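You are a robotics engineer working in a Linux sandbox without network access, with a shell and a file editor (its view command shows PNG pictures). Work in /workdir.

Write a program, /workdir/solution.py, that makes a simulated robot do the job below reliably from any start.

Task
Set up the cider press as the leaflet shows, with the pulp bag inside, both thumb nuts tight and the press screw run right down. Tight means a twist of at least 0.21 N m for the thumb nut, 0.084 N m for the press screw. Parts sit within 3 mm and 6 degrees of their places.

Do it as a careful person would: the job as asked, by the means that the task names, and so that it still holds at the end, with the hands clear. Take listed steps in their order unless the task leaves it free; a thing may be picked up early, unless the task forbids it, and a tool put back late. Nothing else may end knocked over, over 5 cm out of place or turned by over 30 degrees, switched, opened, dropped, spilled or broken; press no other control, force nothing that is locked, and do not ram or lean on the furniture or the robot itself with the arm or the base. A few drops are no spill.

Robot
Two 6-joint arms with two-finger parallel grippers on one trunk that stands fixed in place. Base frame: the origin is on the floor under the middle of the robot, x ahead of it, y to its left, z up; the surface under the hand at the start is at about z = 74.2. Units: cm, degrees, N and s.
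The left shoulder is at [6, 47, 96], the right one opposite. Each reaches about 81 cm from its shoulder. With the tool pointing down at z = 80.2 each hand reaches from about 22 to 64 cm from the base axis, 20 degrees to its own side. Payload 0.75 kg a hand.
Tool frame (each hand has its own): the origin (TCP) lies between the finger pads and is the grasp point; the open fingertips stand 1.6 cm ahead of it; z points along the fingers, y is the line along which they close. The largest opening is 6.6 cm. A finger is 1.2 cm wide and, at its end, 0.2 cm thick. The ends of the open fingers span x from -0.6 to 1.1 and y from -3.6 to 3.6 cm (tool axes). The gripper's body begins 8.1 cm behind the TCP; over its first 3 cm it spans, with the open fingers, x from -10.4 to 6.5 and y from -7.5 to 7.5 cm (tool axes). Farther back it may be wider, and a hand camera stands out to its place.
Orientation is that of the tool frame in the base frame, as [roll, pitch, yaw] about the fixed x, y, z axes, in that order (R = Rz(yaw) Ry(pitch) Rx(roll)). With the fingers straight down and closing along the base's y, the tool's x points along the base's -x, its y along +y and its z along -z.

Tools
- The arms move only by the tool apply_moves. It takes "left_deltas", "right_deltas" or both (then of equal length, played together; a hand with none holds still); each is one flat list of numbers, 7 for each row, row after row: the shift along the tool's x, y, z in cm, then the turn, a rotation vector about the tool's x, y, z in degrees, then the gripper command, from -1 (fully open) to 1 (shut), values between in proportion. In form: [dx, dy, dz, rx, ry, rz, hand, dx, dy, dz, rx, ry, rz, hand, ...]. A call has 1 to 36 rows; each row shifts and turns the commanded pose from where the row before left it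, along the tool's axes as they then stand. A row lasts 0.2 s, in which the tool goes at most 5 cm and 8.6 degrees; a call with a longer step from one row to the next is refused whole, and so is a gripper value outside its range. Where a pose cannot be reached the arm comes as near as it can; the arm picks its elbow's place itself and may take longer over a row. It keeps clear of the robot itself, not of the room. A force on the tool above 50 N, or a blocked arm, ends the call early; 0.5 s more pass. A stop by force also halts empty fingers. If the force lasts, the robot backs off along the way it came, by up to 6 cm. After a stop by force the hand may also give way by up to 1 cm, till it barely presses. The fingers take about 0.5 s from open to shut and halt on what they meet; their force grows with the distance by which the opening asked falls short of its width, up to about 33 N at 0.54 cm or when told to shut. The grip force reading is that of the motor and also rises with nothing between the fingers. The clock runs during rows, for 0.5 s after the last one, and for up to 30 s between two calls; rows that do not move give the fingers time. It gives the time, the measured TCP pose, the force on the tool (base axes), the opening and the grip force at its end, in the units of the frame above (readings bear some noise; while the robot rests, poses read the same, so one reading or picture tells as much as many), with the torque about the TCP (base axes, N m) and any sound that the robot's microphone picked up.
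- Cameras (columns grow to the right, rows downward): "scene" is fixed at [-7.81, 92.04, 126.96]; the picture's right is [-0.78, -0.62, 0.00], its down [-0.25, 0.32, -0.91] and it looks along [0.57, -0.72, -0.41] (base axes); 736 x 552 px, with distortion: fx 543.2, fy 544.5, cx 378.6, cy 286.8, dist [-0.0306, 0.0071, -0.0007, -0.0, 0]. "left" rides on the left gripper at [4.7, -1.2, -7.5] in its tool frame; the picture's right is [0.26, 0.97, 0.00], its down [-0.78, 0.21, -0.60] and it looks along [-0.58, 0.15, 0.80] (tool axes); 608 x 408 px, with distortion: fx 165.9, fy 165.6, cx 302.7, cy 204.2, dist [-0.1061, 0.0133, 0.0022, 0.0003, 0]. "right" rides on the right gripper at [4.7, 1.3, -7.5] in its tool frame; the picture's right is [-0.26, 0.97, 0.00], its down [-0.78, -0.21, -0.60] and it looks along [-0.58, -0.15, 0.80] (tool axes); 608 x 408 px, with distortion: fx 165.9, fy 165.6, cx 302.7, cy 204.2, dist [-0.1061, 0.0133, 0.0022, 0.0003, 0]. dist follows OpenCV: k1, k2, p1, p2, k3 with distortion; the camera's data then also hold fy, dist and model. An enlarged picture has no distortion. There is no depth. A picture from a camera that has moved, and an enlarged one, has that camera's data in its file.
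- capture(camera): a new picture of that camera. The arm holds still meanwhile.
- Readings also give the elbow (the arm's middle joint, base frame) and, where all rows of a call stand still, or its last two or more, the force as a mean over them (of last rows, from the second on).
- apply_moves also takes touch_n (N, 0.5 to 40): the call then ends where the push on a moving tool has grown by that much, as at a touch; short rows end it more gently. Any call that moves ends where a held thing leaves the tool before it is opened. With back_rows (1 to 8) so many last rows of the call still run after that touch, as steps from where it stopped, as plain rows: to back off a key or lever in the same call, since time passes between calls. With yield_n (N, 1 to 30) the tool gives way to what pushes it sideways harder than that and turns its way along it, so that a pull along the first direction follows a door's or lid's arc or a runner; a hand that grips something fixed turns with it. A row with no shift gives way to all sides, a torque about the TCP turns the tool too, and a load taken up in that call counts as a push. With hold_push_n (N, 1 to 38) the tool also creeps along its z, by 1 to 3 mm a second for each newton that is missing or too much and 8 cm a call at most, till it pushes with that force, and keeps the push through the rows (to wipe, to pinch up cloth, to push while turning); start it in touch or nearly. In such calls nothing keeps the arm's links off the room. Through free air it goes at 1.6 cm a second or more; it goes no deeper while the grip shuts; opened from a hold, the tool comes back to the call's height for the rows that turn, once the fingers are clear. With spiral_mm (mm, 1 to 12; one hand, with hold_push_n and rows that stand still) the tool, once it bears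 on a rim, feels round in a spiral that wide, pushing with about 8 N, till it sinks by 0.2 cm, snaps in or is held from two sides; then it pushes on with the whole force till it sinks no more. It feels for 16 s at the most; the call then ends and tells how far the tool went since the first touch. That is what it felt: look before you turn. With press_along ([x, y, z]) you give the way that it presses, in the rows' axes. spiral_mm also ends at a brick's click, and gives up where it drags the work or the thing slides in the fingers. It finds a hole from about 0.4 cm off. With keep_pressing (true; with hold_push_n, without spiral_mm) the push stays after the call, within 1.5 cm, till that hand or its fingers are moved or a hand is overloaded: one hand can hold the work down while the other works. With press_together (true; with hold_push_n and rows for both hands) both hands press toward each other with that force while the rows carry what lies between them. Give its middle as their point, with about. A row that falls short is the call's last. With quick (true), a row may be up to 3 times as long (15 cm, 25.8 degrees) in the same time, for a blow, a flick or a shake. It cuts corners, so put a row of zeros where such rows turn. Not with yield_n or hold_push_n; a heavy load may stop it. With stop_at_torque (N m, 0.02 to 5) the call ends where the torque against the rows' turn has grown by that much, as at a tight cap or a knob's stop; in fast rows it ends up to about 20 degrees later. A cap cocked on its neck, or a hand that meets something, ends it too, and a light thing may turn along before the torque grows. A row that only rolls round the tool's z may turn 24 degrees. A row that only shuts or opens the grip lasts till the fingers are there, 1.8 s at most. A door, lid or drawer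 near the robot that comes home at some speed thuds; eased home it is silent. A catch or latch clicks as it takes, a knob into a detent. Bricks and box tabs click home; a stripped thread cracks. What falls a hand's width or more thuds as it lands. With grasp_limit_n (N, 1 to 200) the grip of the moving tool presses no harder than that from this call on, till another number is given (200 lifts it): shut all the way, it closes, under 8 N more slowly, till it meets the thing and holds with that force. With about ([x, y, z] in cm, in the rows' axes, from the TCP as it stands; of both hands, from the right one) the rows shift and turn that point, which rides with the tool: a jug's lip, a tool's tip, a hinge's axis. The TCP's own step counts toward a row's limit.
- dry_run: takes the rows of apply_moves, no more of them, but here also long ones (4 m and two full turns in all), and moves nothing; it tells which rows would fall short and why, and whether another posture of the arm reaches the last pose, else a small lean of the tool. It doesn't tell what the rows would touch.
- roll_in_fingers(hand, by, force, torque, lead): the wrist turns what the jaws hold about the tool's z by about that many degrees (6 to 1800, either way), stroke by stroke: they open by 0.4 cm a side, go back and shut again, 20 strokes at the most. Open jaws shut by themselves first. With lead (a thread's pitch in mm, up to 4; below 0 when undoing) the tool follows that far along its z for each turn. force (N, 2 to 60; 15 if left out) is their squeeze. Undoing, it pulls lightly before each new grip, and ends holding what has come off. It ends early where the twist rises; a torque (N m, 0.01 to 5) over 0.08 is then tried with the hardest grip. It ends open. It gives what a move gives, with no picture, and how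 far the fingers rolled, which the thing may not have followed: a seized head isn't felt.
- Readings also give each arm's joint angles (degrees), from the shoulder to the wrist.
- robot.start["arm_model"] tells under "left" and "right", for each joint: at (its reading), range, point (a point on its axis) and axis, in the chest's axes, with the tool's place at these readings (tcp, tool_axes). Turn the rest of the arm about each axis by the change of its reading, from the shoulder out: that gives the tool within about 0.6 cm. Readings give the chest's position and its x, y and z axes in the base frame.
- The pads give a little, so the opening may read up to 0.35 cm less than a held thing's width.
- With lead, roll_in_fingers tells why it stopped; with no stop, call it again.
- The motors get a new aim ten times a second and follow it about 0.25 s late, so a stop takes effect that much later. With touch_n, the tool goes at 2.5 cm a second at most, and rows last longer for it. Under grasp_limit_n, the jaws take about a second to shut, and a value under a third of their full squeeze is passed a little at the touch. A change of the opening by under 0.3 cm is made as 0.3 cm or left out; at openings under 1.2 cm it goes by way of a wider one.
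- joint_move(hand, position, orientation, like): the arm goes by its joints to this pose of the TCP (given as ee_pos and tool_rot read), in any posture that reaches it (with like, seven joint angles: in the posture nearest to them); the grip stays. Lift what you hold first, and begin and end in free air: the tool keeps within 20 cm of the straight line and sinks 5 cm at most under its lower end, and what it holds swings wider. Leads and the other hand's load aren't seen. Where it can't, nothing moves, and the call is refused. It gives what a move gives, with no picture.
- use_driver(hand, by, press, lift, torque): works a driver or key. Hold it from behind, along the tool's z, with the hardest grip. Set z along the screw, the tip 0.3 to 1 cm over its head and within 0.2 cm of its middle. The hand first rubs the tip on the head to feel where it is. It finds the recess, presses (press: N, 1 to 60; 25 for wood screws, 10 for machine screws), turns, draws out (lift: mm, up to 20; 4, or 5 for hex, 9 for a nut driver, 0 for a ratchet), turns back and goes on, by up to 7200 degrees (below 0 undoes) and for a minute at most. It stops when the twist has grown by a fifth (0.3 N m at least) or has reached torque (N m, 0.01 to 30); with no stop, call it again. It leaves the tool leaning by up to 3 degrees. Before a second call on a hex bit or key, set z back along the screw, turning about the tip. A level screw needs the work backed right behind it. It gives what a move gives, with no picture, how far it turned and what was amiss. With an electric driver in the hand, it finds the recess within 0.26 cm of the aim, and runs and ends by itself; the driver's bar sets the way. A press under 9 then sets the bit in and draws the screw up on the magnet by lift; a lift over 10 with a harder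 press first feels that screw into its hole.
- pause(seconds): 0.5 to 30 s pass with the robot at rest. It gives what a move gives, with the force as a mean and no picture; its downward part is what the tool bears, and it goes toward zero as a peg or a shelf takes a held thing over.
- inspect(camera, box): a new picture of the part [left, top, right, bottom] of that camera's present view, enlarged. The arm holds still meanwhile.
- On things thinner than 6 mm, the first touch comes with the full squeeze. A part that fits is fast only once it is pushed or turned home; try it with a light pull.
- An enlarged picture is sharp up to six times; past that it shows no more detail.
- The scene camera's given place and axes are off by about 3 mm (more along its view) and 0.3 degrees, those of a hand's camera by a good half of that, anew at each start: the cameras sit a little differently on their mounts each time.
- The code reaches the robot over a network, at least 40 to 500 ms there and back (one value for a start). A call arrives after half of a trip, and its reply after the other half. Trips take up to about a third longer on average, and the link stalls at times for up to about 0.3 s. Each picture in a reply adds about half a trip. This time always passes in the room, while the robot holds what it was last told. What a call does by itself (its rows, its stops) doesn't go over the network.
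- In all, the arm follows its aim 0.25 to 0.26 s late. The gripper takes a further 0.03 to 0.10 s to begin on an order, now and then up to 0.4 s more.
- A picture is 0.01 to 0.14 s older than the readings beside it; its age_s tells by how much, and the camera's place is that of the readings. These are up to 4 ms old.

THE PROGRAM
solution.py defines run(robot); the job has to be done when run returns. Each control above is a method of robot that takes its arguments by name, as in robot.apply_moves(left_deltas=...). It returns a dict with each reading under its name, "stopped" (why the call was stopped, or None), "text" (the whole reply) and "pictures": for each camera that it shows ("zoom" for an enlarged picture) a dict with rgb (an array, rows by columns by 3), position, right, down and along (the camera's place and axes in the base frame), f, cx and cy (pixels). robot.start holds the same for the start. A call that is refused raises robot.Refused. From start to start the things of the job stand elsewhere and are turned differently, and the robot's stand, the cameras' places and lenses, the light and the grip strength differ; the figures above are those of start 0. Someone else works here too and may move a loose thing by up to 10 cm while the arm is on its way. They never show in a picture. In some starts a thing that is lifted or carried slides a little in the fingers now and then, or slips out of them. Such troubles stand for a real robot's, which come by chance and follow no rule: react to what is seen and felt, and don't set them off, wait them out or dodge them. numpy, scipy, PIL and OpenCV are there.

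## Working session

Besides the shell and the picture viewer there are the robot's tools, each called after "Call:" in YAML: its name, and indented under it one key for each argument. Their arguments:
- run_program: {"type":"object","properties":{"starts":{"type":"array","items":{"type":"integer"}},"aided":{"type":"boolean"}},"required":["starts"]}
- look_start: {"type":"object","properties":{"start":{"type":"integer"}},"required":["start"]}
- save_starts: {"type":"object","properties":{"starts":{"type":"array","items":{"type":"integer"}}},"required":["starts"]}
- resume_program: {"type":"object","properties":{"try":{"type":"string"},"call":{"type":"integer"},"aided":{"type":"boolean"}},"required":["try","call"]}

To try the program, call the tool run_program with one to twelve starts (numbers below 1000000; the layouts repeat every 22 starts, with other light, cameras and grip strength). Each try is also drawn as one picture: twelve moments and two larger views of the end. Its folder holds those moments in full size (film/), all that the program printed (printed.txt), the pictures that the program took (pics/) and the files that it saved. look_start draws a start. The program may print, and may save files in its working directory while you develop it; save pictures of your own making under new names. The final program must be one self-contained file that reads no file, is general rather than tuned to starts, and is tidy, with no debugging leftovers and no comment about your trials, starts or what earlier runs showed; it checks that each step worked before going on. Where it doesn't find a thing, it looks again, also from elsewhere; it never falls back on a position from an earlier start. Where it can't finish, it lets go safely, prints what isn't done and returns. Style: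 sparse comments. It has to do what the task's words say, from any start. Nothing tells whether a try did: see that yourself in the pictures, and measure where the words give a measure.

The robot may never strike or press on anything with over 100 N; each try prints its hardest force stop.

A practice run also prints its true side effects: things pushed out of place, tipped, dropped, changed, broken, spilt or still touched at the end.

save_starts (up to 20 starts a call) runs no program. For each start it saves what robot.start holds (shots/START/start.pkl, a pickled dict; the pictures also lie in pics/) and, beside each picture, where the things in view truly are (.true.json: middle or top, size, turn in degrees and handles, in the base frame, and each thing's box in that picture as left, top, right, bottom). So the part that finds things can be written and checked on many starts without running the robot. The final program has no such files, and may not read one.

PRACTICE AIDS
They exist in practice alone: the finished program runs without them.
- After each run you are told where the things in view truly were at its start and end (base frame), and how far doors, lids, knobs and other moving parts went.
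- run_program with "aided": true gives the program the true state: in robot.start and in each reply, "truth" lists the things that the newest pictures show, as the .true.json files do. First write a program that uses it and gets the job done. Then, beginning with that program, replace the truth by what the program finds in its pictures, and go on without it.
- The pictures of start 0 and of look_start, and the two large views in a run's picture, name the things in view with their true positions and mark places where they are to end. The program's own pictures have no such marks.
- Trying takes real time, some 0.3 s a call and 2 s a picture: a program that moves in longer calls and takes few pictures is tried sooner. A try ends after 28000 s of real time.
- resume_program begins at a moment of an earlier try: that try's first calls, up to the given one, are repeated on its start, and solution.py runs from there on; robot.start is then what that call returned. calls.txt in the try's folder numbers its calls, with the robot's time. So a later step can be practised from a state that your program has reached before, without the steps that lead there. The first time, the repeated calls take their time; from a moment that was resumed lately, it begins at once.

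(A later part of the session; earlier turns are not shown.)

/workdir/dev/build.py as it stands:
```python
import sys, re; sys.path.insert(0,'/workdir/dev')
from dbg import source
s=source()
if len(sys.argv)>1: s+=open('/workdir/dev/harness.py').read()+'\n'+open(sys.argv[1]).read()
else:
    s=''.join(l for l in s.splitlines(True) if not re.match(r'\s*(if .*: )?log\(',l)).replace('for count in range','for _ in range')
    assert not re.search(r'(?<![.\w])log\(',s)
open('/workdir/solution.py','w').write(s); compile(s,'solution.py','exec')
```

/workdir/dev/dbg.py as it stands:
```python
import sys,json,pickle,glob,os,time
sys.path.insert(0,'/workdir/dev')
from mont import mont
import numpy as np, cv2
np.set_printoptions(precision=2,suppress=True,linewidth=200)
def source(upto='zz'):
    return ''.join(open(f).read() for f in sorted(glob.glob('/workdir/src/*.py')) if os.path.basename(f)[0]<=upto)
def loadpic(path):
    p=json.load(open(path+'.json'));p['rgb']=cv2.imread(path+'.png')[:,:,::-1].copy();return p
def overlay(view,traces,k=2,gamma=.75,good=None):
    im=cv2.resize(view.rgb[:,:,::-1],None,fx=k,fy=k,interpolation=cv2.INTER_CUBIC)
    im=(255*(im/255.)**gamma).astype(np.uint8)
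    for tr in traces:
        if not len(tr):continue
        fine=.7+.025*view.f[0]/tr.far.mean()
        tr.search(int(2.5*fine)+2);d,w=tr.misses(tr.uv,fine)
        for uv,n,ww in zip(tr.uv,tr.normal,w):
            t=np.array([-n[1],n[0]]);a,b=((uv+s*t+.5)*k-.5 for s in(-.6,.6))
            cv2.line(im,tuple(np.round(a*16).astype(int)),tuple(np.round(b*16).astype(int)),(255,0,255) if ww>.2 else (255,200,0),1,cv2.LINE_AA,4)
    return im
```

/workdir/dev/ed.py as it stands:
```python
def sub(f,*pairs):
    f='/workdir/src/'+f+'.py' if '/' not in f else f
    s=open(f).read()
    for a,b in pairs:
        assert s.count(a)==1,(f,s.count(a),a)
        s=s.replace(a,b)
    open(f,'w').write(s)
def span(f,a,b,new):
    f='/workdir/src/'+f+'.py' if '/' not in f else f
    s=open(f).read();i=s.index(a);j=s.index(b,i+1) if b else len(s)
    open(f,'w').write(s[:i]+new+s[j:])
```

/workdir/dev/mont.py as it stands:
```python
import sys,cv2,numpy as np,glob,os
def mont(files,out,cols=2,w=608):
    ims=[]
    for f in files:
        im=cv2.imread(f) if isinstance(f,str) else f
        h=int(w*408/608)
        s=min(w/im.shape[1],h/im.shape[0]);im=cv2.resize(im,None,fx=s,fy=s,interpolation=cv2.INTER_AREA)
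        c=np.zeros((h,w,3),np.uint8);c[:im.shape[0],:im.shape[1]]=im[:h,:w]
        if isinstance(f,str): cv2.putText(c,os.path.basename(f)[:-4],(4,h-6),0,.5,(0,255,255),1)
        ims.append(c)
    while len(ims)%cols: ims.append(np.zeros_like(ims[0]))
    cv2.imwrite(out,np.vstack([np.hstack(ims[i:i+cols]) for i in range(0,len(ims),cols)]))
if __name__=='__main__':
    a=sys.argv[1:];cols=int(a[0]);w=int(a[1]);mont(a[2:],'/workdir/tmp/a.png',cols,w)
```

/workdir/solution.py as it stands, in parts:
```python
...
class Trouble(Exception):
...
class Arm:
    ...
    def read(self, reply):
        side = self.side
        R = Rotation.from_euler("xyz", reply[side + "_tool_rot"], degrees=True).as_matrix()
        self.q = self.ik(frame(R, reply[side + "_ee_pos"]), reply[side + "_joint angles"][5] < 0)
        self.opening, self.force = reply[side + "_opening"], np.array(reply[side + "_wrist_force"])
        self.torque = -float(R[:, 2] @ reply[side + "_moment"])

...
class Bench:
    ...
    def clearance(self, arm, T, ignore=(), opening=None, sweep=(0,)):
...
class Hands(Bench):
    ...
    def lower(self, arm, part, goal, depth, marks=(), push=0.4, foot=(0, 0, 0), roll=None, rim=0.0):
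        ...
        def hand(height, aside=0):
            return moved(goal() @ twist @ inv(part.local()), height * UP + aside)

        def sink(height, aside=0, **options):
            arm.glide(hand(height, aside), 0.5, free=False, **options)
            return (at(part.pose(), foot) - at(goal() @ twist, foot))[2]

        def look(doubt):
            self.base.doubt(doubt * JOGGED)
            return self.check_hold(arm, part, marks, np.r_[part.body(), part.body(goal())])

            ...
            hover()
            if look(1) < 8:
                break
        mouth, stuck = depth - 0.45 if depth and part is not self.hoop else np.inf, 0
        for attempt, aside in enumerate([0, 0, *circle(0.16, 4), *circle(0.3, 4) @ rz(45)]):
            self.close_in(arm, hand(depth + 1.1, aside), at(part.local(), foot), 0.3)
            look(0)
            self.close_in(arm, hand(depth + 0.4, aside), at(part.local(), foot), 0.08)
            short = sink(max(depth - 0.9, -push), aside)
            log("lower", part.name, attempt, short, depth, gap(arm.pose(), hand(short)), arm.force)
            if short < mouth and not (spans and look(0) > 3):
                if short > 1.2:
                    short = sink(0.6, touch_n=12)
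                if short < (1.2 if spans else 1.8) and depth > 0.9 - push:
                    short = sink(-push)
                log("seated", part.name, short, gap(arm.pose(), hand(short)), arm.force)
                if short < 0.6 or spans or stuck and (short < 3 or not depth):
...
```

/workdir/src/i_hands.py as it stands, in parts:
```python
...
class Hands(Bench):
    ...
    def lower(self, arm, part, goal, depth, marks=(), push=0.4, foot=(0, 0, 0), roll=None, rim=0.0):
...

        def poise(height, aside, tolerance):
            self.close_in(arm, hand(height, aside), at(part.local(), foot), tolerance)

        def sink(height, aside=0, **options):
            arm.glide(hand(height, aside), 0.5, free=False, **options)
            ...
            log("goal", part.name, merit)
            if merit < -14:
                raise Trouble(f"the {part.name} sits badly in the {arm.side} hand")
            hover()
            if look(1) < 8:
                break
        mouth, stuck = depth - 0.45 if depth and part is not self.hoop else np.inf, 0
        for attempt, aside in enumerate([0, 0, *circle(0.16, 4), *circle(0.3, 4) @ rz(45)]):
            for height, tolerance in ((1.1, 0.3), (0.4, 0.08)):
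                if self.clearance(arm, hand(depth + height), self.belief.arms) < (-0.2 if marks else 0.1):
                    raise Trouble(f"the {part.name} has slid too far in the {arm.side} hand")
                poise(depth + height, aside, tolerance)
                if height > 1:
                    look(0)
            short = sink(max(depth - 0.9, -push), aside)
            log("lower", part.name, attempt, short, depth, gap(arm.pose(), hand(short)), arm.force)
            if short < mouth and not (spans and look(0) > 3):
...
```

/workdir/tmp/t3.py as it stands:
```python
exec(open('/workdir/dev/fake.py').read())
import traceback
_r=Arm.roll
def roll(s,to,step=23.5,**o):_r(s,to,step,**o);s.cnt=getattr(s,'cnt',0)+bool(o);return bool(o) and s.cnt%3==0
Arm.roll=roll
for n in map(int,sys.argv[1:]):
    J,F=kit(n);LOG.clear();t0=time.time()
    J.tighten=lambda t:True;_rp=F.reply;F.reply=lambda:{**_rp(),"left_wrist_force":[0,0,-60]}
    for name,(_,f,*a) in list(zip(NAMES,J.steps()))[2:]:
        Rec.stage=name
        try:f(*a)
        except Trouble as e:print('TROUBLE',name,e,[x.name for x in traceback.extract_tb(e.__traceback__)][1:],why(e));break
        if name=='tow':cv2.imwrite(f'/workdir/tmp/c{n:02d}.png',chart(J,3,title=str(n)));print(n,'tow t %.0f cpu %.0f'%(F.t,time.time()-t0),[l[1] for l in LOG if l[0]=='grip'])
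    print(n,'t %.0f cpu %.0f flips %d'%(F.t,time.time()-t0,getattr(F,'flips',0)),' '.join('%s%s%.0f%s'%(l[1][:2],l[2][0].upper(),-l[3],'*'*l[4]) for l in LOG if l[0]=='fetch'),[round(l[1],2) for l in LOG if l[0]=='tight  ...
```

```bash
cd /workdir; export OMP_NUM_THREADS=1 OPENBLAS_NUM_THREADS=1; python3 - <<'E'
import sys; sys.path.insert(0,'dev')
from ed import *
span('i_hands',"            for height, tolerance in ((1.1","            short = sink(max(depth","""            poise(depth + 1.1, aside, 0.3)
            look(0)
            poise(depth + 0.4, aside, 0.08)
""")
sub('i_hands',("""        def poise(height, aside, tolerance):
""","""        def poise(height, aside, tolerance):
            if self.clearance(arm, hand(height), self.belief.arms, arm.held) < (-0.2 if marks else 0.1):
                raise Trouble(f"the {part.name} has slid too far in the {arm.side} hand")
"""))
E
(timeout 500 python3 tmp/t3.py 139 140 2>&1 | tail -8 | cut -c1-300) ; python3 dev/build.py; wc solution.py; grep -n "log(\|open(\|import " solution.py; awk 'length>140' solution.py | wc -l; python3 -m pyflakes solution.py 2>&1 | head; cp -r src bak/src_050; rm -f runs/048_*/ob/*.pkl; df -h . | tail -1
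```

```text
139 tow t 138 cpu 6 ['nut', 'nut', 'beam']
s9 hover best -0.3; start [ 35.   3. 104.] base 3.3/3.3 room 34 [-52.  24.  61. -11.  82.  25.]; end [31.  6. 91.] stave 0.6/0.6 room 46 [-61.  20.  92.   7.  58. -45.]; mid [31.  6. 96.] stave 0.6/0.6 room 53 minroom 6
139 t 1351 cpu 31 flips 2 stR0 stR0 stR0 stR0 stR0 stR1 stR0 stR1 stR0 stR1 hoL1 baL0 plL0 beL1 nuL1 nuL1 scR2 [np.float64(-0.33)]
140 tow t 245 cpu 13 ['nut', 'nut', 'plate', 'bag', 'nut', 'nut']
s9 hover best -0.3; start [ 35.   3. 104.] base 7.3/7.3 room 33 [-53.  24.  60.  -9.  81.  22.]; end [41. 15. 93.] stave 0.6/0.6 room 42 [-43.  17.  93.   3.  54. -26.]; mid [41. 15. 93.] stave 0.6/0.6 room 42 minroom 33
140 t 1500 cpu 45 flips 0 stR1 stR1 stR1 stR1 stR1 stR1 stR1 stR1 stR1 stR1 hoL1 baL0 plL0 beL2 nuL1 nuL1 scR12* scR2 [np.float64(-0.31)]
  2611  17293 137893 solution.py
6:from itertools import product
8:import cv2
9:import numpy as np
10:from scipy.cluster.vq import kmeans2, vq
11:from scipy.linalg import block_diag, eigvalsh
12:from scipy.spatial import ConvexHull
13:from scipy.spatial.transform import Rotation
1076:        r, g, b = np.moveaxis(np.log((self.view.sample(self.soft, uv) + 4.0) / self.white), -1, 0)
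0
python3.13: No module named pyflakes
/dev/vda        252G   37G   45G  46% /
```

Call:
run_program:
  starts: [160,161,162,163,164,165,166,167,168,169,170,171]

```text
start 160: the program ran to its end; ended at 2037 s after 1045 calls; force stops 0; side effects: none; picture: runs/050_start160/film.png
truly, at the start (base frame, cm): press base middle [51.4, 2.2, 82.7], turned -104.0 degrees; oak stave middle [35.1, -22.6, 80.1], turned -97.0 degrees; oak stave middle [34.4, -27.8, 80.1], turned -97.0 degrees; oak stave middle [33.7, -32.9, 80.1], turned -97.0 degrees; oak stave middle [33.0, -38.1, 80.1], turned -97.0 degrees; oak stave middle [32.4, -43.3, 80.1], turned -97.0 degrees; oak stave middle [42.5, -23.6, 80.1], turned -97.0 degrees; oak stave middle [41.8, -28.7, 80.1], turned -97.0 degrees; oak stave middle [41.1, -33.9, 80.1], turned -97.0 degrees; oak stave middle [40.4, -39.1, 80.1], turned -97.0 degrees; oak stave middle [39.8, -44.3, 80.1], turned -97.0 degrees; top hoop middle [54.2, 41.3, 74.5], turned 59.0 degrees; pulp bag middle [56.0, 26.7, 79.3], turned -90.0 degrees; pressing plate middle [38.8, 37.8, 74.9], turned 94.0 degrees; crossbeam middle [28.5, 31.9, 74.5], turned -86.0 degrees; thumb nut middle [34.3, 13.6, 74.3], turned -140.0 degrees
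truly, at the end (base frame, cm): press base middle [39.9, 11.3, 82.7], turned -126.0 degrees; oak stave middle [35.4, 10.9, 81.6], turned 89.0 degrees; oak stave middle [38.9, 15.8, 81.6], turned 18.0 degrees; oak stave middle [44.7, 14.0, 81.6], turned -54.0 degrees; oak stave middle [44.7, 7.9, 81.6], turned -125.0 degrees; oak stave middle [39.0, 6.0, 81.6], turned -18.0 degrees; oak stave middle [36.4, 7.8, 81.6], turned -54.0 degrees; oak stave middle [36.4, 14.0, 81.6], turned 55.0 degrees; oak stave middle [42.1, 15.8, 81.6], turned -19.0 degrees; oak stave middle [45.6, 10.9, 81.6], turned -90.0 degrees; oak stave middle [42.1, 6.0, 81.6], turned -162.0 degrees; top hoop middle [40.6, 10.9, 86.6], turned 28.0 degrees; pulp bag middle [40.7, 10.9, 81.8], turned -115.0 degrees; pressing plate middle [40.7, 10.8, 87.0], turned 69.0 degrees; crossbeam middle [40.5, 10.8, 89.8], turned -126.0 degrees; thumb nut middle [34.2, 2.2, 91.1], turned -129.0 degrees
The press is set up.

start 161: the program ran to its end; ended at 1940 s after 1123 calls; force stops 0; side effects: none; picture: runs/050_start161/film.png
truly, at the start (base frame, cm): press base middle [46.3, -2.0, 82.9], turned -87.0 degrees; oak stave middle [30.8, -21.7, 80.4], turned -92.0 degrees; oak stave middle [30.6, -26.9, 80.4], turned -92.0 degrees; oak stave middle [30.4, -32.2, 80.4], turned -92.0 degrees; oak stave middle [30.3, -37.4, 80.4], turned -92.0 degrees; oak stave middle [30.1, -42.6, 80.4], turned -92.0 degrees; oak stave middle [38.3, -22.0, 80.4], turned -92.0 degrees; oak stave middle [38.1, -27.2, 80.4], turned -92.0 degrees; oak stave middle [37.9, -32.4, 80.4], turned -92.0 degrees; oak stave middle [37.7, -37.6, 80.4], turned -92.0 degrees; oak stave middle [37.5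, -42.9, 80.4], turned -92.0 degrees; top hoop middle [52.3, 40.2, 74.7], turned 111.0 degrees; pulp bag middle [62.6, 18.9, 79.6], turned -89.0 degrees; pressing plate middle [49.2, 23.7, 75.2], turned -44.0 degrees; crossbeam middle [31.6, 18.4, 74.7], turned 92.0 degrees; thumb nut middle [30.0, -3.3, 74.5], turned -147.0 degrees
truly, at the end (base frame, cm): press base middle [34.8, 10.7, 82.9], turned -102.0 degrees; oak stave middle [30.8, 8.5, 81.9], turned -67.0 degrees; oak stave middle [32.1, 14.4, 81.9], turned -138.0 degrees; oak stave middle [38.1, 15.0, 81.9], turned -30.0 degrees; oak stave middle [40.6, 9.5, 81.9], turned -102.0 degrees; oak stave middle [36.1, 5.4, 81.9], turned -174.0 degrees; oak stave middle [33.0, 6.1, 81.9], turned -30.0 degrees; oak stave middle [30.5, 11.6, 81.9], turned 77.0 degrees; oak stave middle [35.0, 15.6, 81.9], turned 6.0 degrees; oak stave middle [40.2, 12.6, 81.9], turned -66.0 degrees; oak stave middle [38.9, 6.8, 81.9], turned -138.0 degrees; top hoop middle [35.6, 10.4, 86.9], turned 72.0 degrees; pulp bag middle [35.5, 10.5, 82.0], turned -131.0 degrees; pressing plate middle [35.5, 10.6, 87.3], turned -84.0 degrees; crossbeam middle [35.6, 10.6, 90.0], turned 78.0 degrees; thumb nut middle [37.7, 21.0, 91.3], turned -47.0 degrees
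The press is set up.

start 162: the program ran to its end; ended at 2266 s after 1298 calls; force stops 0; side effects: none; picture: runs/050_start162/film.png
truly, at the start (base frame, cm): press base middle [60.0, 6.8, 84.0], turned 91.0 degrees; oak stave middle [35.1, -13.8, 81.3], turned -81.0 degrees; oak stave middle [36.0, -19.5, 81.3], turned -81.0 degrees; oak stave middle [36.9, -25.2, 81.3], turned -81.0 degrees; oak stave middle [37.8, -30.8, 81.3], turned -81.0 degrees; oak stave middle [38.7, -36.5, 81.3], turned -81.0 degrees; oak stave middle [43.1, -12.5, 81.3], turned -81.0 degrees; oak stave middle [44.0, -18.2, 81.3], turned -81.0 degrees; oak stave middle [44.9, -23.9, 81.3], turned -81.0 degrees; oak stave middle [45.9, -29.5, 81.3], turned -81.0 degrees; oak stave middle [46.8, -35.2, 81.3], turned -81.0 degrees; top hoop middle [56.5, 47.1, 75.1], turned 155.0 degrees; pulp bag middle [59.3, 29.3, 80.4], turned -88.0 degrees; pressing plate middle [34.4, 20.5, 75.6], turned 131.0 degrees; crossbeam middle [34.5, 45.2, 75.1], turned -79.0 degrees; thumb nut middle [43.8, 9.4, 74.8], turned 12.0 degrees
truly, at the end (base frame, cm): press base middle [44.3, 19.7, 84.0], turned 83.0 degrees; oak stave middle [38.6, 17.1, 82.9], turned -61.0 degrees; oak stave middle [39.3, 23.7, 82.9], turned 47.0 degrees; oak stave middle [45.9, 24.9, 82.9], turned -25.0 degrees; oak stave middle [49.1, 19.1, 82.9], turned -97.0 degrees; oak stave middle [44.5, 14.3, 82.9], turned -169.0 degrees; oak stave middle [41.1, 14.7, 82.9], turned -25.0 degrees; oak stave middle [38.0, 20.5, 82.9], turned 85.0 degrees; oak stave middle [42.4, 25.4, 82.9], turned 11.0 degrees; oak stave middle [48.4, 22.5, 82.9], turned -61.0 degrees; oak stave middle [47.6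, 16.0, 82.9], turned -133.0 degrees; top hoop middle [43.5, 19.8, 88.4], turned 113.0 degrees; pulp bag middle [43.6, 19.9, 83.1], turned -105.0 degrees; pressing plate middle [43.5, 19.9, 88.9], turned 135.0 degrees; crossbeam middle [43.5, 19.7, 91.9], turned -97.0 degrees; thumb nut middle [42.1, 8.1, 93.3], turned -125.0 degrees
the left hand met something.
the hoop is not where it was.
the right hand does not get down to the screw.
The press is set up.

start 163: the program ran to its end; ended at 1709 s after 1016 calls; force stops 0; side effects: none; picture: runs/050_start163/film.png
truly, at the start (base frame, cm): press base middle [49.8, -1.4, 82.5], turned 92.0 degrees; oak stave middle [36.9, -26.0, 79.9], turned -100.0 degrees; oak stave middle [35.9, -31.2, 79.9], turned -100.0 degrees; oak stave middle [35.0, -36.4, 79.9], turned -100.0 degrees; oak stave middle [34.0, -41.6, 79.9], turned -100.0 degrees; oak stave middle [33.1, -46.8, 79.9], turned -100.0 degrees; oak stave middle [44.3, -27.4, 79.9], turned -100.0 degrees; oak stave middle [43.3, -32.6, 79.9], turned -100.0 degrees; oak stave middle [42.4, -37.8, 79.9], turned -100.0 degrees; oak stave middle [41.5, -43.0, 79.9], turned -100.0 degrees; oak stave middle [40.5, -48.2, 79.9], turned -100.0 degrees; top hoop middle [56.1, 41.1, 74.2], turned 13.0 degrees; pulp bag middle [55.5, 21.8, 79.1], turned -63.0 degrees; pressing plate middle [43.1, 24.7, 74.6], turned 96.0 degrees; crossbeam middle [29.9, 30.6, 74.2], turned -104.0 degrees; thumb nut middle [43.7, 15.3, 74.0], turned -44.0 degrees
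truly, at the end (base frame, cm): press base middle [38.7, 11.1, 82.5], turned 76.0 degrees; oak stave middle [33.1, 9.3, 81.4], turned -68.0 degrees; oak stave middle [34.6, 15.2, 81.4], turned 41.0 degrees; oak stave middle [42.9, 10.1, 81.4], turned -104.0 degrees; oak stave middle [38.3, 6.1, 81.4], turned -176.0 degrees; oak stave middle [35.2, 6.8, 81.4], turned 148.0 degrees; oak stave middle [32.9, 12.5, 81.4], turned 76.0 degrees; oak stave middle [37.6, 16.4, 81.4], turned 4.0 degrees; oak stave middle [42.8, 13.2, 81.4], turned -68.0 degrees; oak stave middle [41.3, 7.3, 81.4], turned -140.0 degrees; top hoop middle [37.9, 11.3, 86.5], turned -25.0 degrees; pulp bag middle [37.8, 11.4, 81.6], turned -84.0 degrees; pressing plate middle [38.0, 11.3, 86.9], turned 94.0 degrees; crossbeam middle [38.0, 11.3, 89.7], turned -104.0 degrees; thumb nut middle [40.5, 21.8, 90.9], turned -32.0 degrees; thumb nut middle [35.3, 0.7, 90.9], turned -63.0 degrees
the nut slipped from the left hand.
The press is set up.

start 164: the program ran to its end; ended at 1955 s after 1121 calls; force stops 0; side effects: none; picture: runs/050_start164/film.png
truly, at the start (base frame, cm): press base middle [54.9, 0.9, 83.4], turned -91.0 degrees; oak stave middle [30.0, -15.4, 80.7], turned -89.0 degrees; oak stave middle [30.1, -21.1, 80.7], turned -89.0 degrees; oak stave middle [30.3, -26.8, 80.7], turned -89.0 degrees; oak stave middle [30.4, -32.5, 80.7], turned -89.0 degrees; oak stave middle [30.5, -38.2, 80.7], turned -89.0 degrees; oak stave middle [38.2, -15.2, 80.7], turned -89.0 degrees; oak stave middle [38.3, -20.9, 80.7], turned -89.0 degrees; oak stave middle [38.4, -26.6, 80.7], turned -89.0 degrees; oak stave middle [38.5, -32.3, 80.7], turned -89.0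 degrees; oak stave middle [38.6, -38.0, 80.7], turned -89.0 degrees; top hoop middle [48.7, 46.5, 74.5], turned 175.0 degrees; pulp bag middle [61.6, 22.1, 79.8], turned 105.0 degrees; pressing plate middle [42.1, 25.7, 74.9], turned -18.0 degrees; crossbeam middle [27.3, 18.3, 74.5], turned -95.0 degrees; thumb nut middle [35.4, 11.8, 74.2], turned 174.0 degrees
truly, at the end (base frame, cm): press base middle [38.8, 16.5, 83.4], turned -98.0 degrees; oak stave middle [34.7, 13.7, 82.3], turned -64.0 degrees; oak stave middle [35.7, 20.3, 82.3], turned 45.0 degrees; oak stave middle [42.1, 21.4, 82.3], turned -27.0 degrees; oak stave middle [45.2, 15.5, 82.3], turned -99.0 degrees; oak stave middle [40.6, 10.9, 82.3], turned -171.0 degrees; oak stave middle [37.2, 11.3, 82.3], turned -26.0 degrees; oak stave middle [34.1, 17.2, 82.3], turned -100.0 degrees; oak stave middle [38.7, 21.9, 82.3], turned 9.0 degrees; oak stave middle [44.6, 19.0, 82.3], turned -62.0 degrees; oak stave middle [43.6, 12.4, 82.3], turned -134.0 degrees; top hoop middle [39.7, 16.4, 87.8], turned 132.0 degrees; pulp bag middle [39.7, 16.4, 82.4], turned 107.0 degrees; pressing plate middle [39.7, 16.4, 88.2], turned -16.0 degrees; crossbeam middle [39.7, 16.3, 91.2], turned -98.0 degrees; thumb nut middle [37.9, 4.8, 92.6], turned -90.0 degrees
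The press is set up.

start 165: the program ran to its end; ended at 1869 s after 1089 calls; force stops 0; side effects: none; picture: runs/050_start165/film.png
truly, at the start (base frame, cm): press base middle [51.3, 2.7, 83.5], turned -82.0 degrees; oak stave middle [31.8, -19.9, 80.9], turned -82.0 degrees; oak stave middle [32.5, -25.3, 80.9], turned -82.0 degrees; oak stave middle [33.2, -30.7, 80.9], turned -82.0 degrees; oak stave middle [33.9, -36.1, 80.9], turned -82.0 degrees; oak stave middle [34.6, -41.5, 80.9], turned -82.0 degrees; oak stave middle [39.5, -18.9, 80.9], turned -82.0 degrees; oak stave middle [40.2, -24.3, 80.9], turned -82.0 degrees; oak stave middle [40.9, -29.7, 80.9], turned -82.0 degrees; oak stave middle [41.6, -35.1, 80.9], turned -82.0 degrees; oak stave middle [42.3, -40.4, 80.9], turned -82.0 degrees; top hoop middle [52.8, 41.9, 75.0], turned 38.0 degrees; pulp bag middle [56.8, 25.1, 80.1], turned 139.0 degrees; pressing plate middle [31.7, 15.5, 75.5], turned -14.0 degrees; crossbeam middle [36.6, 46.7, 75.0], turned 87.0 degrees; thumb nut middle [29.3, -0.3, 74.8], turned -78.0 degrees
truly, at the end (base frame, cm): press base middle [35.6, 14.3, 83.5], turned -89.0 degrees; oak stave middle [32.2, 11.1, 82.5], turned -53.0 degrees; oak stave middle [32.0, 17.4, 82.5], turned 55.0 degrees; oak stave middle [38.0, 19.5, 82.5], turned -17.0 degrees; oak stave middle [41.7, 14.4, 82.5], turned -89.0 degrees; oak stave middle [38.2, 9.3, 82.5], turned -161.0 degrees; oak stave middle [34.8, 9.2, 82.5], turned 164.0 degrees; oak stave middle [31.1, 14.2, 82.5], turned 91.0 degrees; oak stave middle [34.7, 19.4, 82.5], turned 19.0 degrees; oak stave middle [40.7, 17.6, 82.5], turned -53.0 degrees; oak stave middle [40.8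, 11.3, 82.5], turned -125.0 degrees; top hoop middle [36.4, 14.4, 87.7], turned -13.0 degrees; pulp bag middle [36.5, 14.4, 82.6], turned 111.0 degrees; pressing plate middle [36.3, 14.4, 88.1], turned -3.0 degrees; crossbeam middle [36.5, 14.3, 91.0], turned -89.0 degrees; thumb nut middle [36.6, 3.2, 92.3], turned 107.0 degrees
the nut is not where it was.
the screw slipped from the right hand.
The press is set up.

start 166: the program ran to its end; ended at 2270 s after 1196 calls; force stops 0; side effects: none; picture: runs/050_start166/film.png
truly, at the start (base frame, cm): press base middle [47.8, 4.0, 83.0], turned -90.0 degrees; oak stave middle [33.2, -23.4, 80.3], turned -96.0 degrees; oak stave middle [32.6, -28.9, 80.3], turned -96.0 degrees; oak stave middle [32.1, -34.4, 80.3], turned -96.0 degrees; oak stave middle [31.5, -39.9, 80.3], turned -96.0 degrees; oak stave middle [31.0, -45.4, 80.3], turned -96.0 degrees; oak stave middle [41.0, -24.2, 80.3], turned -96.0 degrees; oak stave middle [40.5, -29.7, 80.3], turned -96.0 degrees; oak stave middle [39.9, -35.2, 80.3], turned -96.0 degrees; oak stave middle [39.4, -40.7, 80.3], turned -96.0 degrees; oak stave middle [38.9, -46.1, 80.3], turned -96.0 degrees; top hoop middle [45.9, 50.3, 74.3], turned -69.0 degrees; pulp bag middle [56.6, 30.2, 79.5], turned -19.0 degrees; pressing plate middle [41.1, 26.4, 74.8], turned -100.0 degrees; crossbeam middle [28.9, 34.5, 74.3], turned 98.0 degrees; thumb nut middle [33.0, 6.6, 74.1], turned 16.0 degrees
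truly, at the end (base frame, cm): press base middle [36.8, 11.3, 83.0], turned -115.0 degrees; oak stave middle [32.2, 10.0, 81.9], turned -80.0 degrees; oak stave middle [34.9, 15.7, 81.9], turned 28.0 degrees; oak stave middle [41.2, 14.9, 81.9], turned -43.0 degrees; oak stave middle [42.4, 8.6, 81.9], turned -115.0 degrees; oak stave middle [36.8, 5.6, 81.9], turned 174.0 degrees; oak stave middle [33.7, 7.1, 81.9], turned 137.0 degrees; oak stave middle [32.6, 13.3, 81.9], turned 64.0 degrees; oak stave middle [38.2, 16.3, 81.9], turned -7.0 degrees; oak stave middle [42.8, 12.0, 81.9], turned -79.0 degrees; oak stave middle [40.2, 6.2, 81.9], turned -152.0 degrees; top hoop middle [37.5, 10.9, 87.2], turned -126.0 degrees; pulp bag middle [37.3, 11.1, 82.0], turned -55.0 degrees; pressing plate middle [37.5, 11.0, 87.6], turned -149.0 degrees; crossbeam middle [37.5, 11.0, 90.5], turned 65.0 degrees; thumb nut middle [32.6, 0.7, 91.8], turned 70.0 degrees
the nut is not where it was.
the stave is not where it was.
The press is set up.

start 167: the program ran to its end; ended at 1750 s after 1006 calls; force stops 0; side effects: none; picture: runs/050_start167/film.png
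truly, at the start (base frame, cm): press base middle [50.3, 21.5, 84.7], turned -177.0 degrees; oak stave middle [29.3, 3.1, 81.9], turned -93.0 degrees; oak stave middle [28.9, -2.7, 81.9], turned -93.0 degrees; oak stave middle [28.6, -8.5, 81.9], turned -93.0 degrees; oak stave middle [28.3, -14.3, 81.9], turned -93.0 degrees; oak stave middle [28.0, -20.1, 81.9], turned -93.0 degrees; oak stave middle [37.5, 2.6, 81.9], turned -93.0 degrees; oak stave middle [37.2, -3.2, 81.9], turned -93.0 degrees; oak stave middle [36.9, -9.0, 81.9], turned -93.0 degrees; oak stave middle [36.5, -14.7, 81.9], turned -93.0 degrees; oak stave middle [36.2, -20.5, 81.9], turned -93.0 degrees; top hoop middle [51.9, 66.7, 75.7], turned -51.0 degrees; pulp bag middle [53.5, 42.5, 81.1], turned -119.0 degrees; pressing plate middle [38.2, 42.2, 76.1], turned -53.0 degrees; crossbeam middle [24.3, 45.6, 75.7], turned -102.0 degrees; thumb nut middle [29.3, 25.9, 75.4], turned 46.0 degrees
truly, at the end (base frame, cm): press base middle [43.2, 23.0, 84.7], turned -159.0 degrees; oak stave middle [48.3, 19.1, 83.6], turned -123.0 degrees; oak stave middle [42.0, 16.7, 83.6], turned -15.0 degrees; oak stave middle [37.8, 21.9, 83.6], turned -87.0 degrees; oak stave middle [41.5, 27.5, 83.6], turned 21.0 degrees; oak stave middle [47.9, 25.8, 83.6], turned -51.0 degrees; oak stave middle [49.2, 22.5, 83.6], turned -87.0 degrees; oak stave middle [45.6, 16.9, 83.6], turned -159.0 degrees; oak stave middle [39.1, 18.7, 83.6], turned 129.0 degrees; oak stave middle [38.8, 25.3, 83.6], turned 57.0 degrees; oak stave middle [44.9, 27.7, 83.6], turned -15.0 degrees; top hoop middle [43.6, 22.1, 89.1], turned -111.0 degrees; pulp bag middle [43.6, 22.1, 83.7], turned -158.0 degrees; pressing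 plate middle [43.5, 22.2, 89.6], turned -73.0 degrees; crossbeam middle [43.6, 22.2, 92.6], turned -159.0 degrees; thumb nut middle [54.6, 26.5, 94.0], turned -98.0 degrees
the nut is not where it was.
The press is set up.

start 168: the program ran to its end; ended at 2282 s after 1281 calls; force stops 0; side effects: none; picture: runs/050_start168/film.png
truly, at the start (base frame, cm): press base middle [57.2, -8.7, 83.2], turned -87.0 degrees; oak stave middle [31.0, -29.1, 80.7], turned -70.0 degrees; oak stave middle [32.8, -34.1, 80.7], turned -70.0 degrees; oak stave middle [34.6, -39.0, 80.7], turned -70.0 degrees; oak stave middle [36.5, -43.9, 80.7], turned -70.0 degrees; oak stave middle [38.3, -48.9, 80.7], turned -70.0 degrees; oak stave middle [38.0, -26.5, 80.7], turned -70.0 degrees; oak stave middle [39.8, -31.4, 80.7], turned -70.0 degrees; oak stave middle [41.7, -36.4, 80.7], turned -70.0 degrees; oak stave middle [43.5, -41.3, 80.7], turned -70.0 degrees; oak stave middle [45.4, -46.3, 80.7], turned -70.0 degrees; top hoop middle [49.5, 34.6, 75.0], turned 18.0 degrees; pulp bag middle [53.5, 14.6, 79.9], turned -54.0 degrees; pressing plate middle [37.9, 3.4, 75.4], turned -170.0 degrees; crossbeam middle [32.5, 29.5, 75.0], turned 122.0 degrees; thumb nut middle [41.1, -12.2, 74.8], turned -72.0 degrees
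truly, at the end (base frame, cm): press base middle [44.1, 15.9, 83.2], turned -107.0 degrees; oak stave middle [39.9, 14.0, 82.2], turned -70.0 degrees; oak stave middle [41.7, 19.8, 82.2], turned 36.0 degrees; oak stave middle [47.8, 20.0, 82.2], turned -34.0 degrees; oak stave middle [49.8, 14.2, 82.2], turned -107.0 degrees; oak stave middle [45.0, 10.5, 82.2], turned -179.0 degrees; oak stave middle [41.9, 11.4, 82.2], turned -34.0 degrees; oak stave middle [39.8, 17.2, 82.2], turned 73.0 degrees; oak stave middle [44.7, 20.8, 82.2], turned 3.0 degrees; oak stave middle [49.7, 17.5, 82.2], turned -71.0 degrees; oak stave middle [48.0, 11.6, 82.2], turned -143.0 degrees; top hoop middle [44.8, 15.6, 87.2], turned -30.0 degrees; pulp bag middle [44.9, 15.9, 82.3], turned -121.0 degrees; pressing plate middle [44.8, 15.7, 87.7], turned -153.0 degrees; crossbeam middle [44.8, 15.8, 90.4], turned 74.0 degrees; thumb nut middle [41.8, 5.3, 91.7], turned 118.0 degrees
the bag is not where it was.
The press is set up.

start 169: the program ran to its end; ended at 1838 s after 1095 calls; force stops 0; side effects: none; picture: runs/050_start169/film.png
truly, at the start (base frame, cm): press base middle [45.5, 11.9, 84.2], turned -93.0 degrees; oak stave middle [28.1, -5.3, 81.6], turned -95.0 degrees; oak stave middle [27.6, -10.6, 81.6], turned -95.0 degrees; oak stave middle [27.1, -15.9, 81.6], turned -95.0 degrees; oak stave middle [26.6, -21.2, 81.6], turned -95.0 degrees; oak stave middle [26.1, -26.5, 81.6], turned -95.0 degrees; oak stave middle [35.7, -6.0, 81.6], turned -95.0 degrees; oak stave middle [35.2, -11.3, 81.6], turned -95.0 degrees; oak stave middle [34.7, -16.6, 81.6], turned -95.0 degrees; oak stave middle [34.2, -21.9, 81.6], turned -95.0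 degrees; oak stave middle [33.7, -27.2, 81.6], turned -95.0 degrees; top hoop middle [53.2, 47.4, 75.9], turned 25.0 degrees; pulp bag middle [49.8, 31.8, 80.8], turned -77.0 degrees; pressing plate middle [35.5, 45.4, 76.3], turned 64.0 degrees; crossbeam middle [24.3, 37.5, 75.9], turned -85.0 degrees; thumb nut middle [24.3, 13.6, 75.6], turned -75.0 degrees
truly, at the end (base frame, cm): press base middle [34.2, 12.9, 84.2], turned -93.0 degrees; oak stave middle [30.6, 10.0, 83.1], turned -57.0 degrees; oak stave middle [30.9, 16.2, 83.1], turned 51.0 degrees; oak stave middle [36.9, 17.8, 83.1], turned -21.0 degrees; oak stave middle [40.2, 12.6, 83.1], turned -93.0 degrees; oak stave middle [36.4, 7.8, 83.1], turned -165.0 degrees; oak stave middle [33.1, 8.0, 83.1], turned 159.0 degrees; oak stave middle [29.7, 13.1, 83.1], turned 87.0 degrees; oak stave middle [33.6, 18.0, 83.1], turned 15.0 degrees; oak stave middle [39.3, 15.6, 83.1], turned -57.0 degrees; oak stave middle [39.1, 9.5, 83.1], turned -128.0 degrees; top hoop middle [34.9, 12.8, 88.2], turned -7.0 degrees; pulp bag middle [35.0, 12.8, 83.3], turned -111.0 degrees; pressing plate middle [34.9, 12.8, 88.7], turned 12.0 degrees; crossbeam middle [35.1, 12.8, 91.5], turned -93.0 degrees; thumb nut middle [35.6, 23.8, 92.8], turned 16.0 degrees
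the nut slipped from the left hand.
the nut slipped from the left hand.
the right hand does not get down to the screw.
The press is set up.

start 170: the program ran to its end; ended at 1875 s after 1099 calls; force stops 0; side effects: none; picture: runs/050_start170/film.png
truly, at the start (base frame, cm): press base middle [59.8, 15.0, 83.3], turned 168.0 degrees; oak stave middle [29.9, 2.4, 80.6], turned -83.0 degrees; oak stave middle [30.6, -3.2, 80.6], turned -83.0 degrees; oak stave middle [31.2, -8.9, 80.6], turned -83.0 degrees; oak stave middle [31.9, -14.5, 80.6], turned -83.0 degrees; oak stave middle [32.6, -20.2, 80.6], turned -83.0 degrees; oak stave middle [38.0, 3.4, 80.6], turned -83.0 degrees; oak stave middle [38.7, -2.3, 80.6], turned -83.0 degrees; oak stave middle [39.3, -7.9, 80.6], turned -83.0 degrees; oak stave middle [40.0, -13.6, 80.6], turned -83.0 degrees; oak stave middle [40.6, -19.3, 80.6], turned -83.0 degrees; top hoop middle [48.4, 66.7, 74.4], turned -74.0 degrees; pulp bag middle [54.2, 45.8, 79.7], turned -111.0 degrees; pressing plate middle [41.7, 46.1, 74.9], turned 180.0 degrees; crossbeam middle [29.3, 49.0, 74.4], turned -99.0 degrees; thumb nut middle [25.7, 20.3, 74.2], turned -160.0 degrees
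truly, at the end (base frame, cm): press base middle [44.3, 25.3, 83.3], turned -167.0 degrees; oak stave middle [40.3, 28.2, 82.2], turned 49.0 degrees; oak stave middle [46.7, 29.7, 82.2], turned -23.0 degrees; oak stave middle [50.1, 24.0, 82.2], turned -95.0 degrees; oak stave middle [45.9, 19.0, 82.2], turned 13.0 degrees; oak stave middle [39.8, 21.6, 82.2], turned -59.0 degrees; oak stave middle [38.9, 24.9, 82.2], turned -95.0 degrees; oak stave middle [43.2, 30.0, 82.2], turned 13.0 degrees; oak stave middle [49.3, 27.4, 82.2], turned -60.0 degrees; oak stave middle [48.7, 20.8, 82.2], turned -131.0 degrees; oak stave middle [42.4, 19.3, 82.2], turned -24.0 degrees; top hoop middle [44.6, 24.5, 87.7], turned -126.0 degrees; pulp bag middle [44.6, 24.3, 82.4], turned -136.0 degrees; pressing plate middle [44.5, 24.5, 88.1], turned 153.0 degrees; crossbeam middle [44.7, 24.4, 91.1], turned 13.0 degrees; thumb nut middle [55.9, 27.2, 92.5], turned 62.0 degrees
the base is not where it was.
The press is set up.

start 171: the program ran to its end; ended at 2190 s after 1080 calls; force stops 0; side effects: none; picture: runs/050_start171/film.png
truly, at the start (base frame, cm): press base middle [65.0, 10.1, 83.5], turned 79.0 degrees; oak stave middle [34.0, -3.0, 80.9], turned -103.0 degrees; oak stave middle [32.7, -8.3, 80.9], turned -103.0 degrees; oak stave middle [31.5, -13.5, 80.9], turned -103.0 degrees; oak stave middle [30.3, -18.8, 80.9], turned -103.0 degrees; oak stave middle [29.0, -24.1, 80.9], turned -103.0 degrees; oak stave middle [41.5, -4.8, 80.9], turned -103.0 degrees; oak stave middle [40.3, -10.0, 80.9], turned -103.0 degrees; oak stave middle [39.0, -15.3, 80.9], turned -103.0 degrees; oak stave middle [37.8, -20.6, 80.9], turned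 -103.0 degrees; oak stave middle [36.6, -25.9, 80.9], turned -103.0 degrees; top hoop middle [57.7, 58.5, 75.0], turned 24.0 degrees; pulp bag middle [66.7, 35.6, 80.1], turned 9.0 degrees; pressing plate middle [51.9, 33.5, 75.5], turned -5.0 degrees; crossbeam middle [39.5, 50.4, 75.0], turned 90.0 degrees; thumb nut middle [39.0, 20.1, 74.8], turned 89.0 degrees
truly, at the end (base frame, cm): press base middle [45.0, 15.4, 83.5], turned 39.0 degrees; oak stave middle [39.4, 17.4, 82.4], turned 74.0 degrees; oak stave middle [44.4, 21.3, 82.4], turned 3.0 degrees; oak stave middle [49.5, 17.9, 82.4], turned -70.0 degrees; oak stave middle [47.9, 11.8, 82.4], turned -141.0 degrees; oak stave middle [41.7, 11.5, 82.4], turned 147.0 degrees; oak stave middle [39.6, 14.1, 82.4], turned -69.0 degrees; oak stave middle [41.3, 20.2, 82.4], turned 38.0 degrees; oak stave middle [47.5, 20.4, 82.4], turned -32.0 degrees; oak stave middle [49.7, 14.5, 82.4], turned -105.0 degrees; oak stave middle [44.8, 10.7, 82.4], turned -177.0 degrees; top hoop middle [44.6, 15.9, 87.6], turned -24.0 degrees; pulp bag middle [44.6, 16.1, 82.6], turned -14.0 degrees; pressing plate middle [44.5, 16.0, 88.0], turned -27.0 degrees; crossbeam middle [44.6, 16.0, 90.9], turned 39.0 degrees; thumb nut middle [53.3, 22.9, 92.2], turned -173.0 degrees
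the stave slipped from the right hand.
no clear way for the right arm.
the stave is not where it was.
The press is set up.
```

```bash
cd /workdir; cmp solution.py runs/050_start160/solution.py && echo same; cp solution.py bak/clean_050.py; ls runs/050_start160; for r in runs/050_*; do echo "$r $(grep -ci 'leant' $r/calls.txt $r/printed.txt | tr '\n' ' ')"; done | head -3; tail -3 runs/050_start162/calls.txt | cut -c1-200; python3 dev/mont.py 4 480 $(for r in runs/050_*; do ls $r/film/* | tail -1; done)
```

```text
same
calls.txt
film
film.png
pics
printed.txt
solution.py
runs/050_start160 runs/050_start160/calls.txt:0 runs/050_start160/printed.txt:0 
runs/050_start161 runs/050_start161/calls.txt:0 runs/050_start161/printed.txt:0 
runs/050_start162 runs/050_start162/calls.txt:0 runs/050_start162/printed.txt:0 
1296 2260.1 s apply_moves
1297 2260.3 s inspect
1298 2266.2 s apply_moves
```

View /workdir/tmp/a.png

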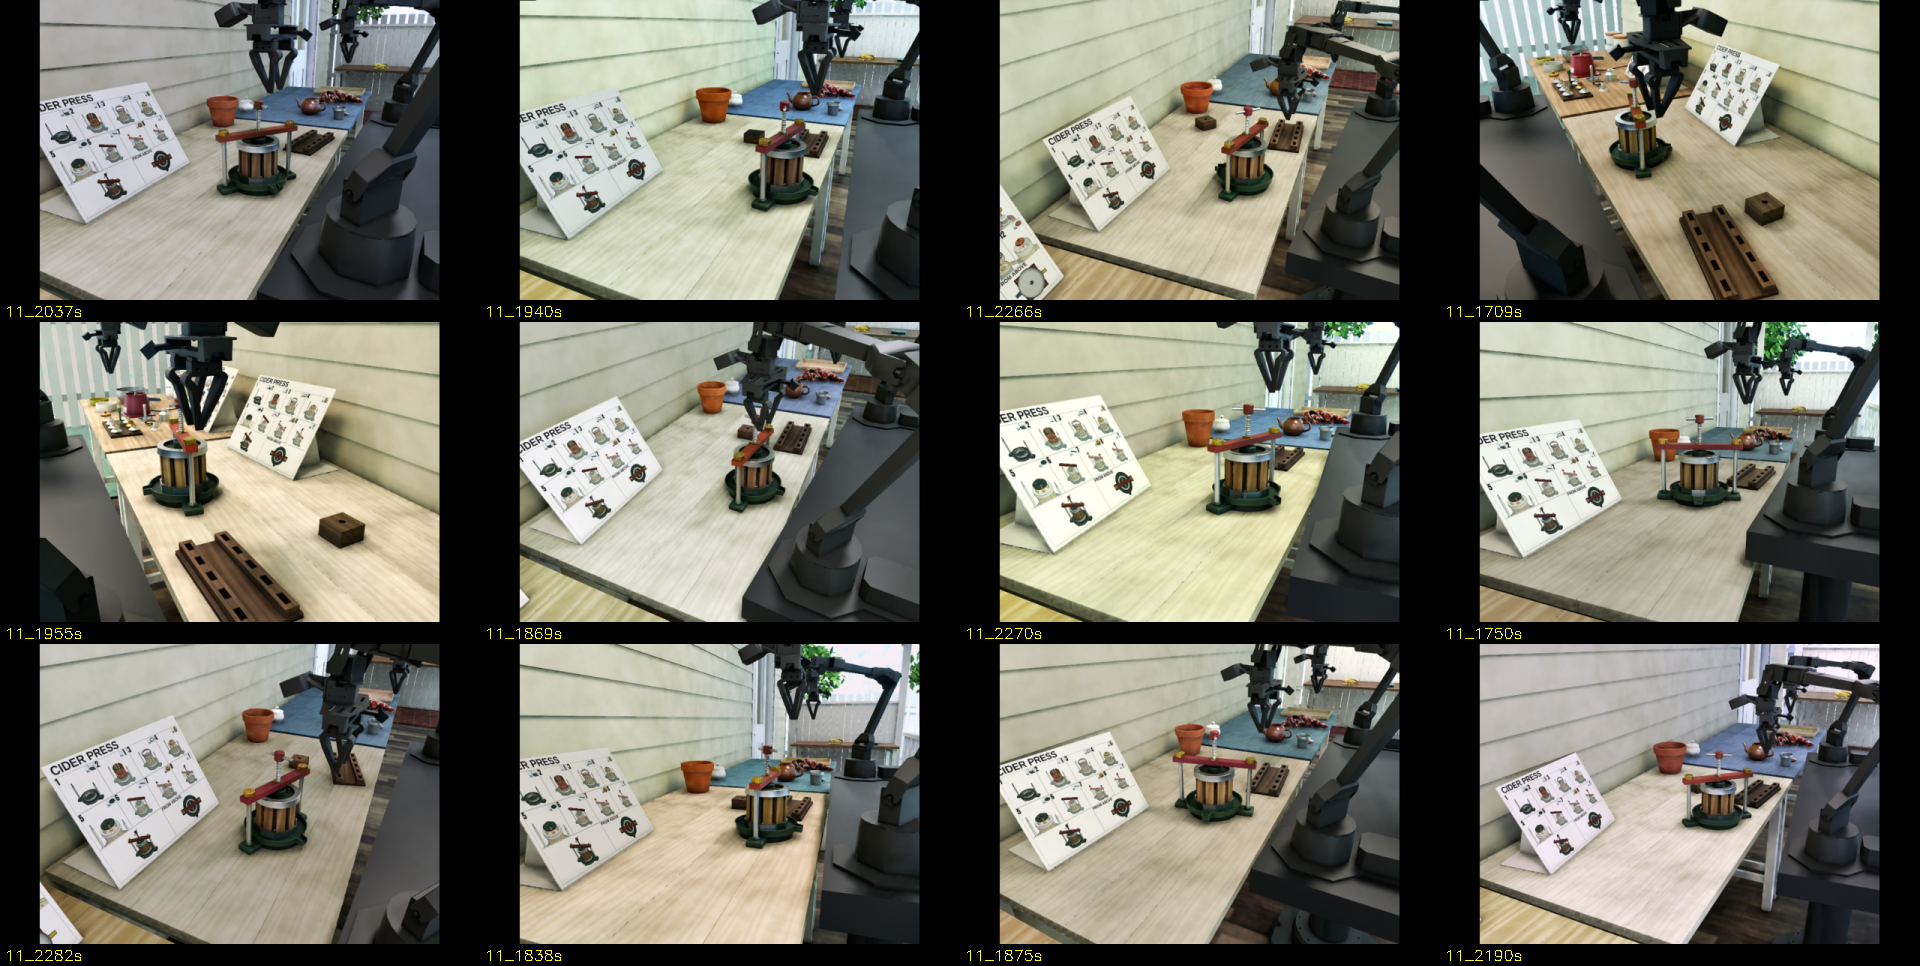

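```bash
cd /workdir; python3 - <<'E'
import ast,re,collections
s=open('solution.py').read(); t=ast.parse(s)
words=collections.Counter(re.findall(r'[A-Za-z_]\w*',s))
print('defined once, never used:',[n.name for n in ast.walk(t) if isinstance(n,(ast.FunctionDef,ast.ClassDef)) and words[n.name]==1])
loads={n.id for n in ast.walk(t) if isinstance(n,ast.Name) and isinstance(n.ctx,ast.Load)}
print('globals unused:',[x.id for n in t.body if isinstance(n,ast.Assign) for x in ast.walk(n) if isinstance(x,ast.Name) and isinstance(x.ctx,ast.Store) and x.id not in loads])
al={n.attr for n in ast.walk(t) if isinstance(n,ast.Attribute) and isinstance(n.ctx,ast.Load)}
print('attrs unused:',{n.attr for n in ast.walk(t) if isinstance(n,ast.Attribute) and isinstance(n.ctx,ast.Store)}-al)
for f in ast.walk(t):
    if isinstance(f,ast.FunctionDef):
        L={n.id for n in ast.walk(f) if isinstance(n,ast.Name) and isinstance(n.ctx,ast.Load)}
        S={n.id for n in ast.walk(f) if isinstance(n,ast.Name) and isinstance(n.ctx,ast.Store)}|{a.arg for a in f.args.args}
        u=S-L-{'_','self'}
        if u: print(f.name,u)
E
head -16 solution.py; grep -n "^ *#" solution.py | cut -c1-150; grep -n -i "trial\|start [0-9]\|earlier\|debug\|truth" solution.py | cut -c1-140; grep -c '"""' solution.py
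```

```text
defined once, never used: ['__len__']
globals unused: []
attrs unused: {'sides'}
outline {'eye'}
"""Sets up the cider press.

Models of the parts are fitted to the hand cameras' pictures, which also calibrates the arms. The left hand draws
the base within reach and fits the parts in the leaflet's order; the right hand passes it what lies on its side.
Each step is checked, and begun again after a mishap."""
from itertools import product

import cv2
import numpy as np
from scipy.cluster.vq import kmeans2, vq
from scipy.linalg import block_diag, eigvalsh
from scipy.spatial import ConvexHull
from scipy.spatial.transform import Rotation

UP = np.array([0.0, 0.0, 1.0])
RAD = np.pi / 180
32:# ---------------------------------------------------------------- geometry (cm, degrees)
112:# ---------------------------------------------------------------- solids
115:# Brightness rank of each material; the sign of an edge is trusted where ranks differ by 2 or more.
227:# ---------------------------------------------------------------- pictures
391:# ---------------------------------------------------------------- the kit, for a beam 26 cm long
509:# The ways in which a part may rest on the table, the usual one first.
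526:# ---------------------------------------------------------------- what is known
731:# ---------------------------------------------------------------- arms
1025:# ---------------------------------------------------------------- finding things
1027:# Mean and spread of log brightness, log red/green and log green/blue, against the table's colour.
1218:# ---------------------------------------------------------------- moving, looking and handling
1617:# The grips by which the left hand fits each part, and all those by which a hand can take it.
1641:# Where the pads can meet on each part: the middle and half sizes of a box, the turn of their line from y, and the width.
1650:# For a held part: the share of its edges that shows if it has not slid, and how it may swing and spin between the pads.
2271:# ---------------------------------------------------------------- the job
2275:# For a seated part: the share of its edges that shows, and how far it may seem aside, proud and askew.
1457:    def trial(self, arm, part, T, sights):
1482:            share, likeness = self.trial(arm, part, T, sights)
130
```

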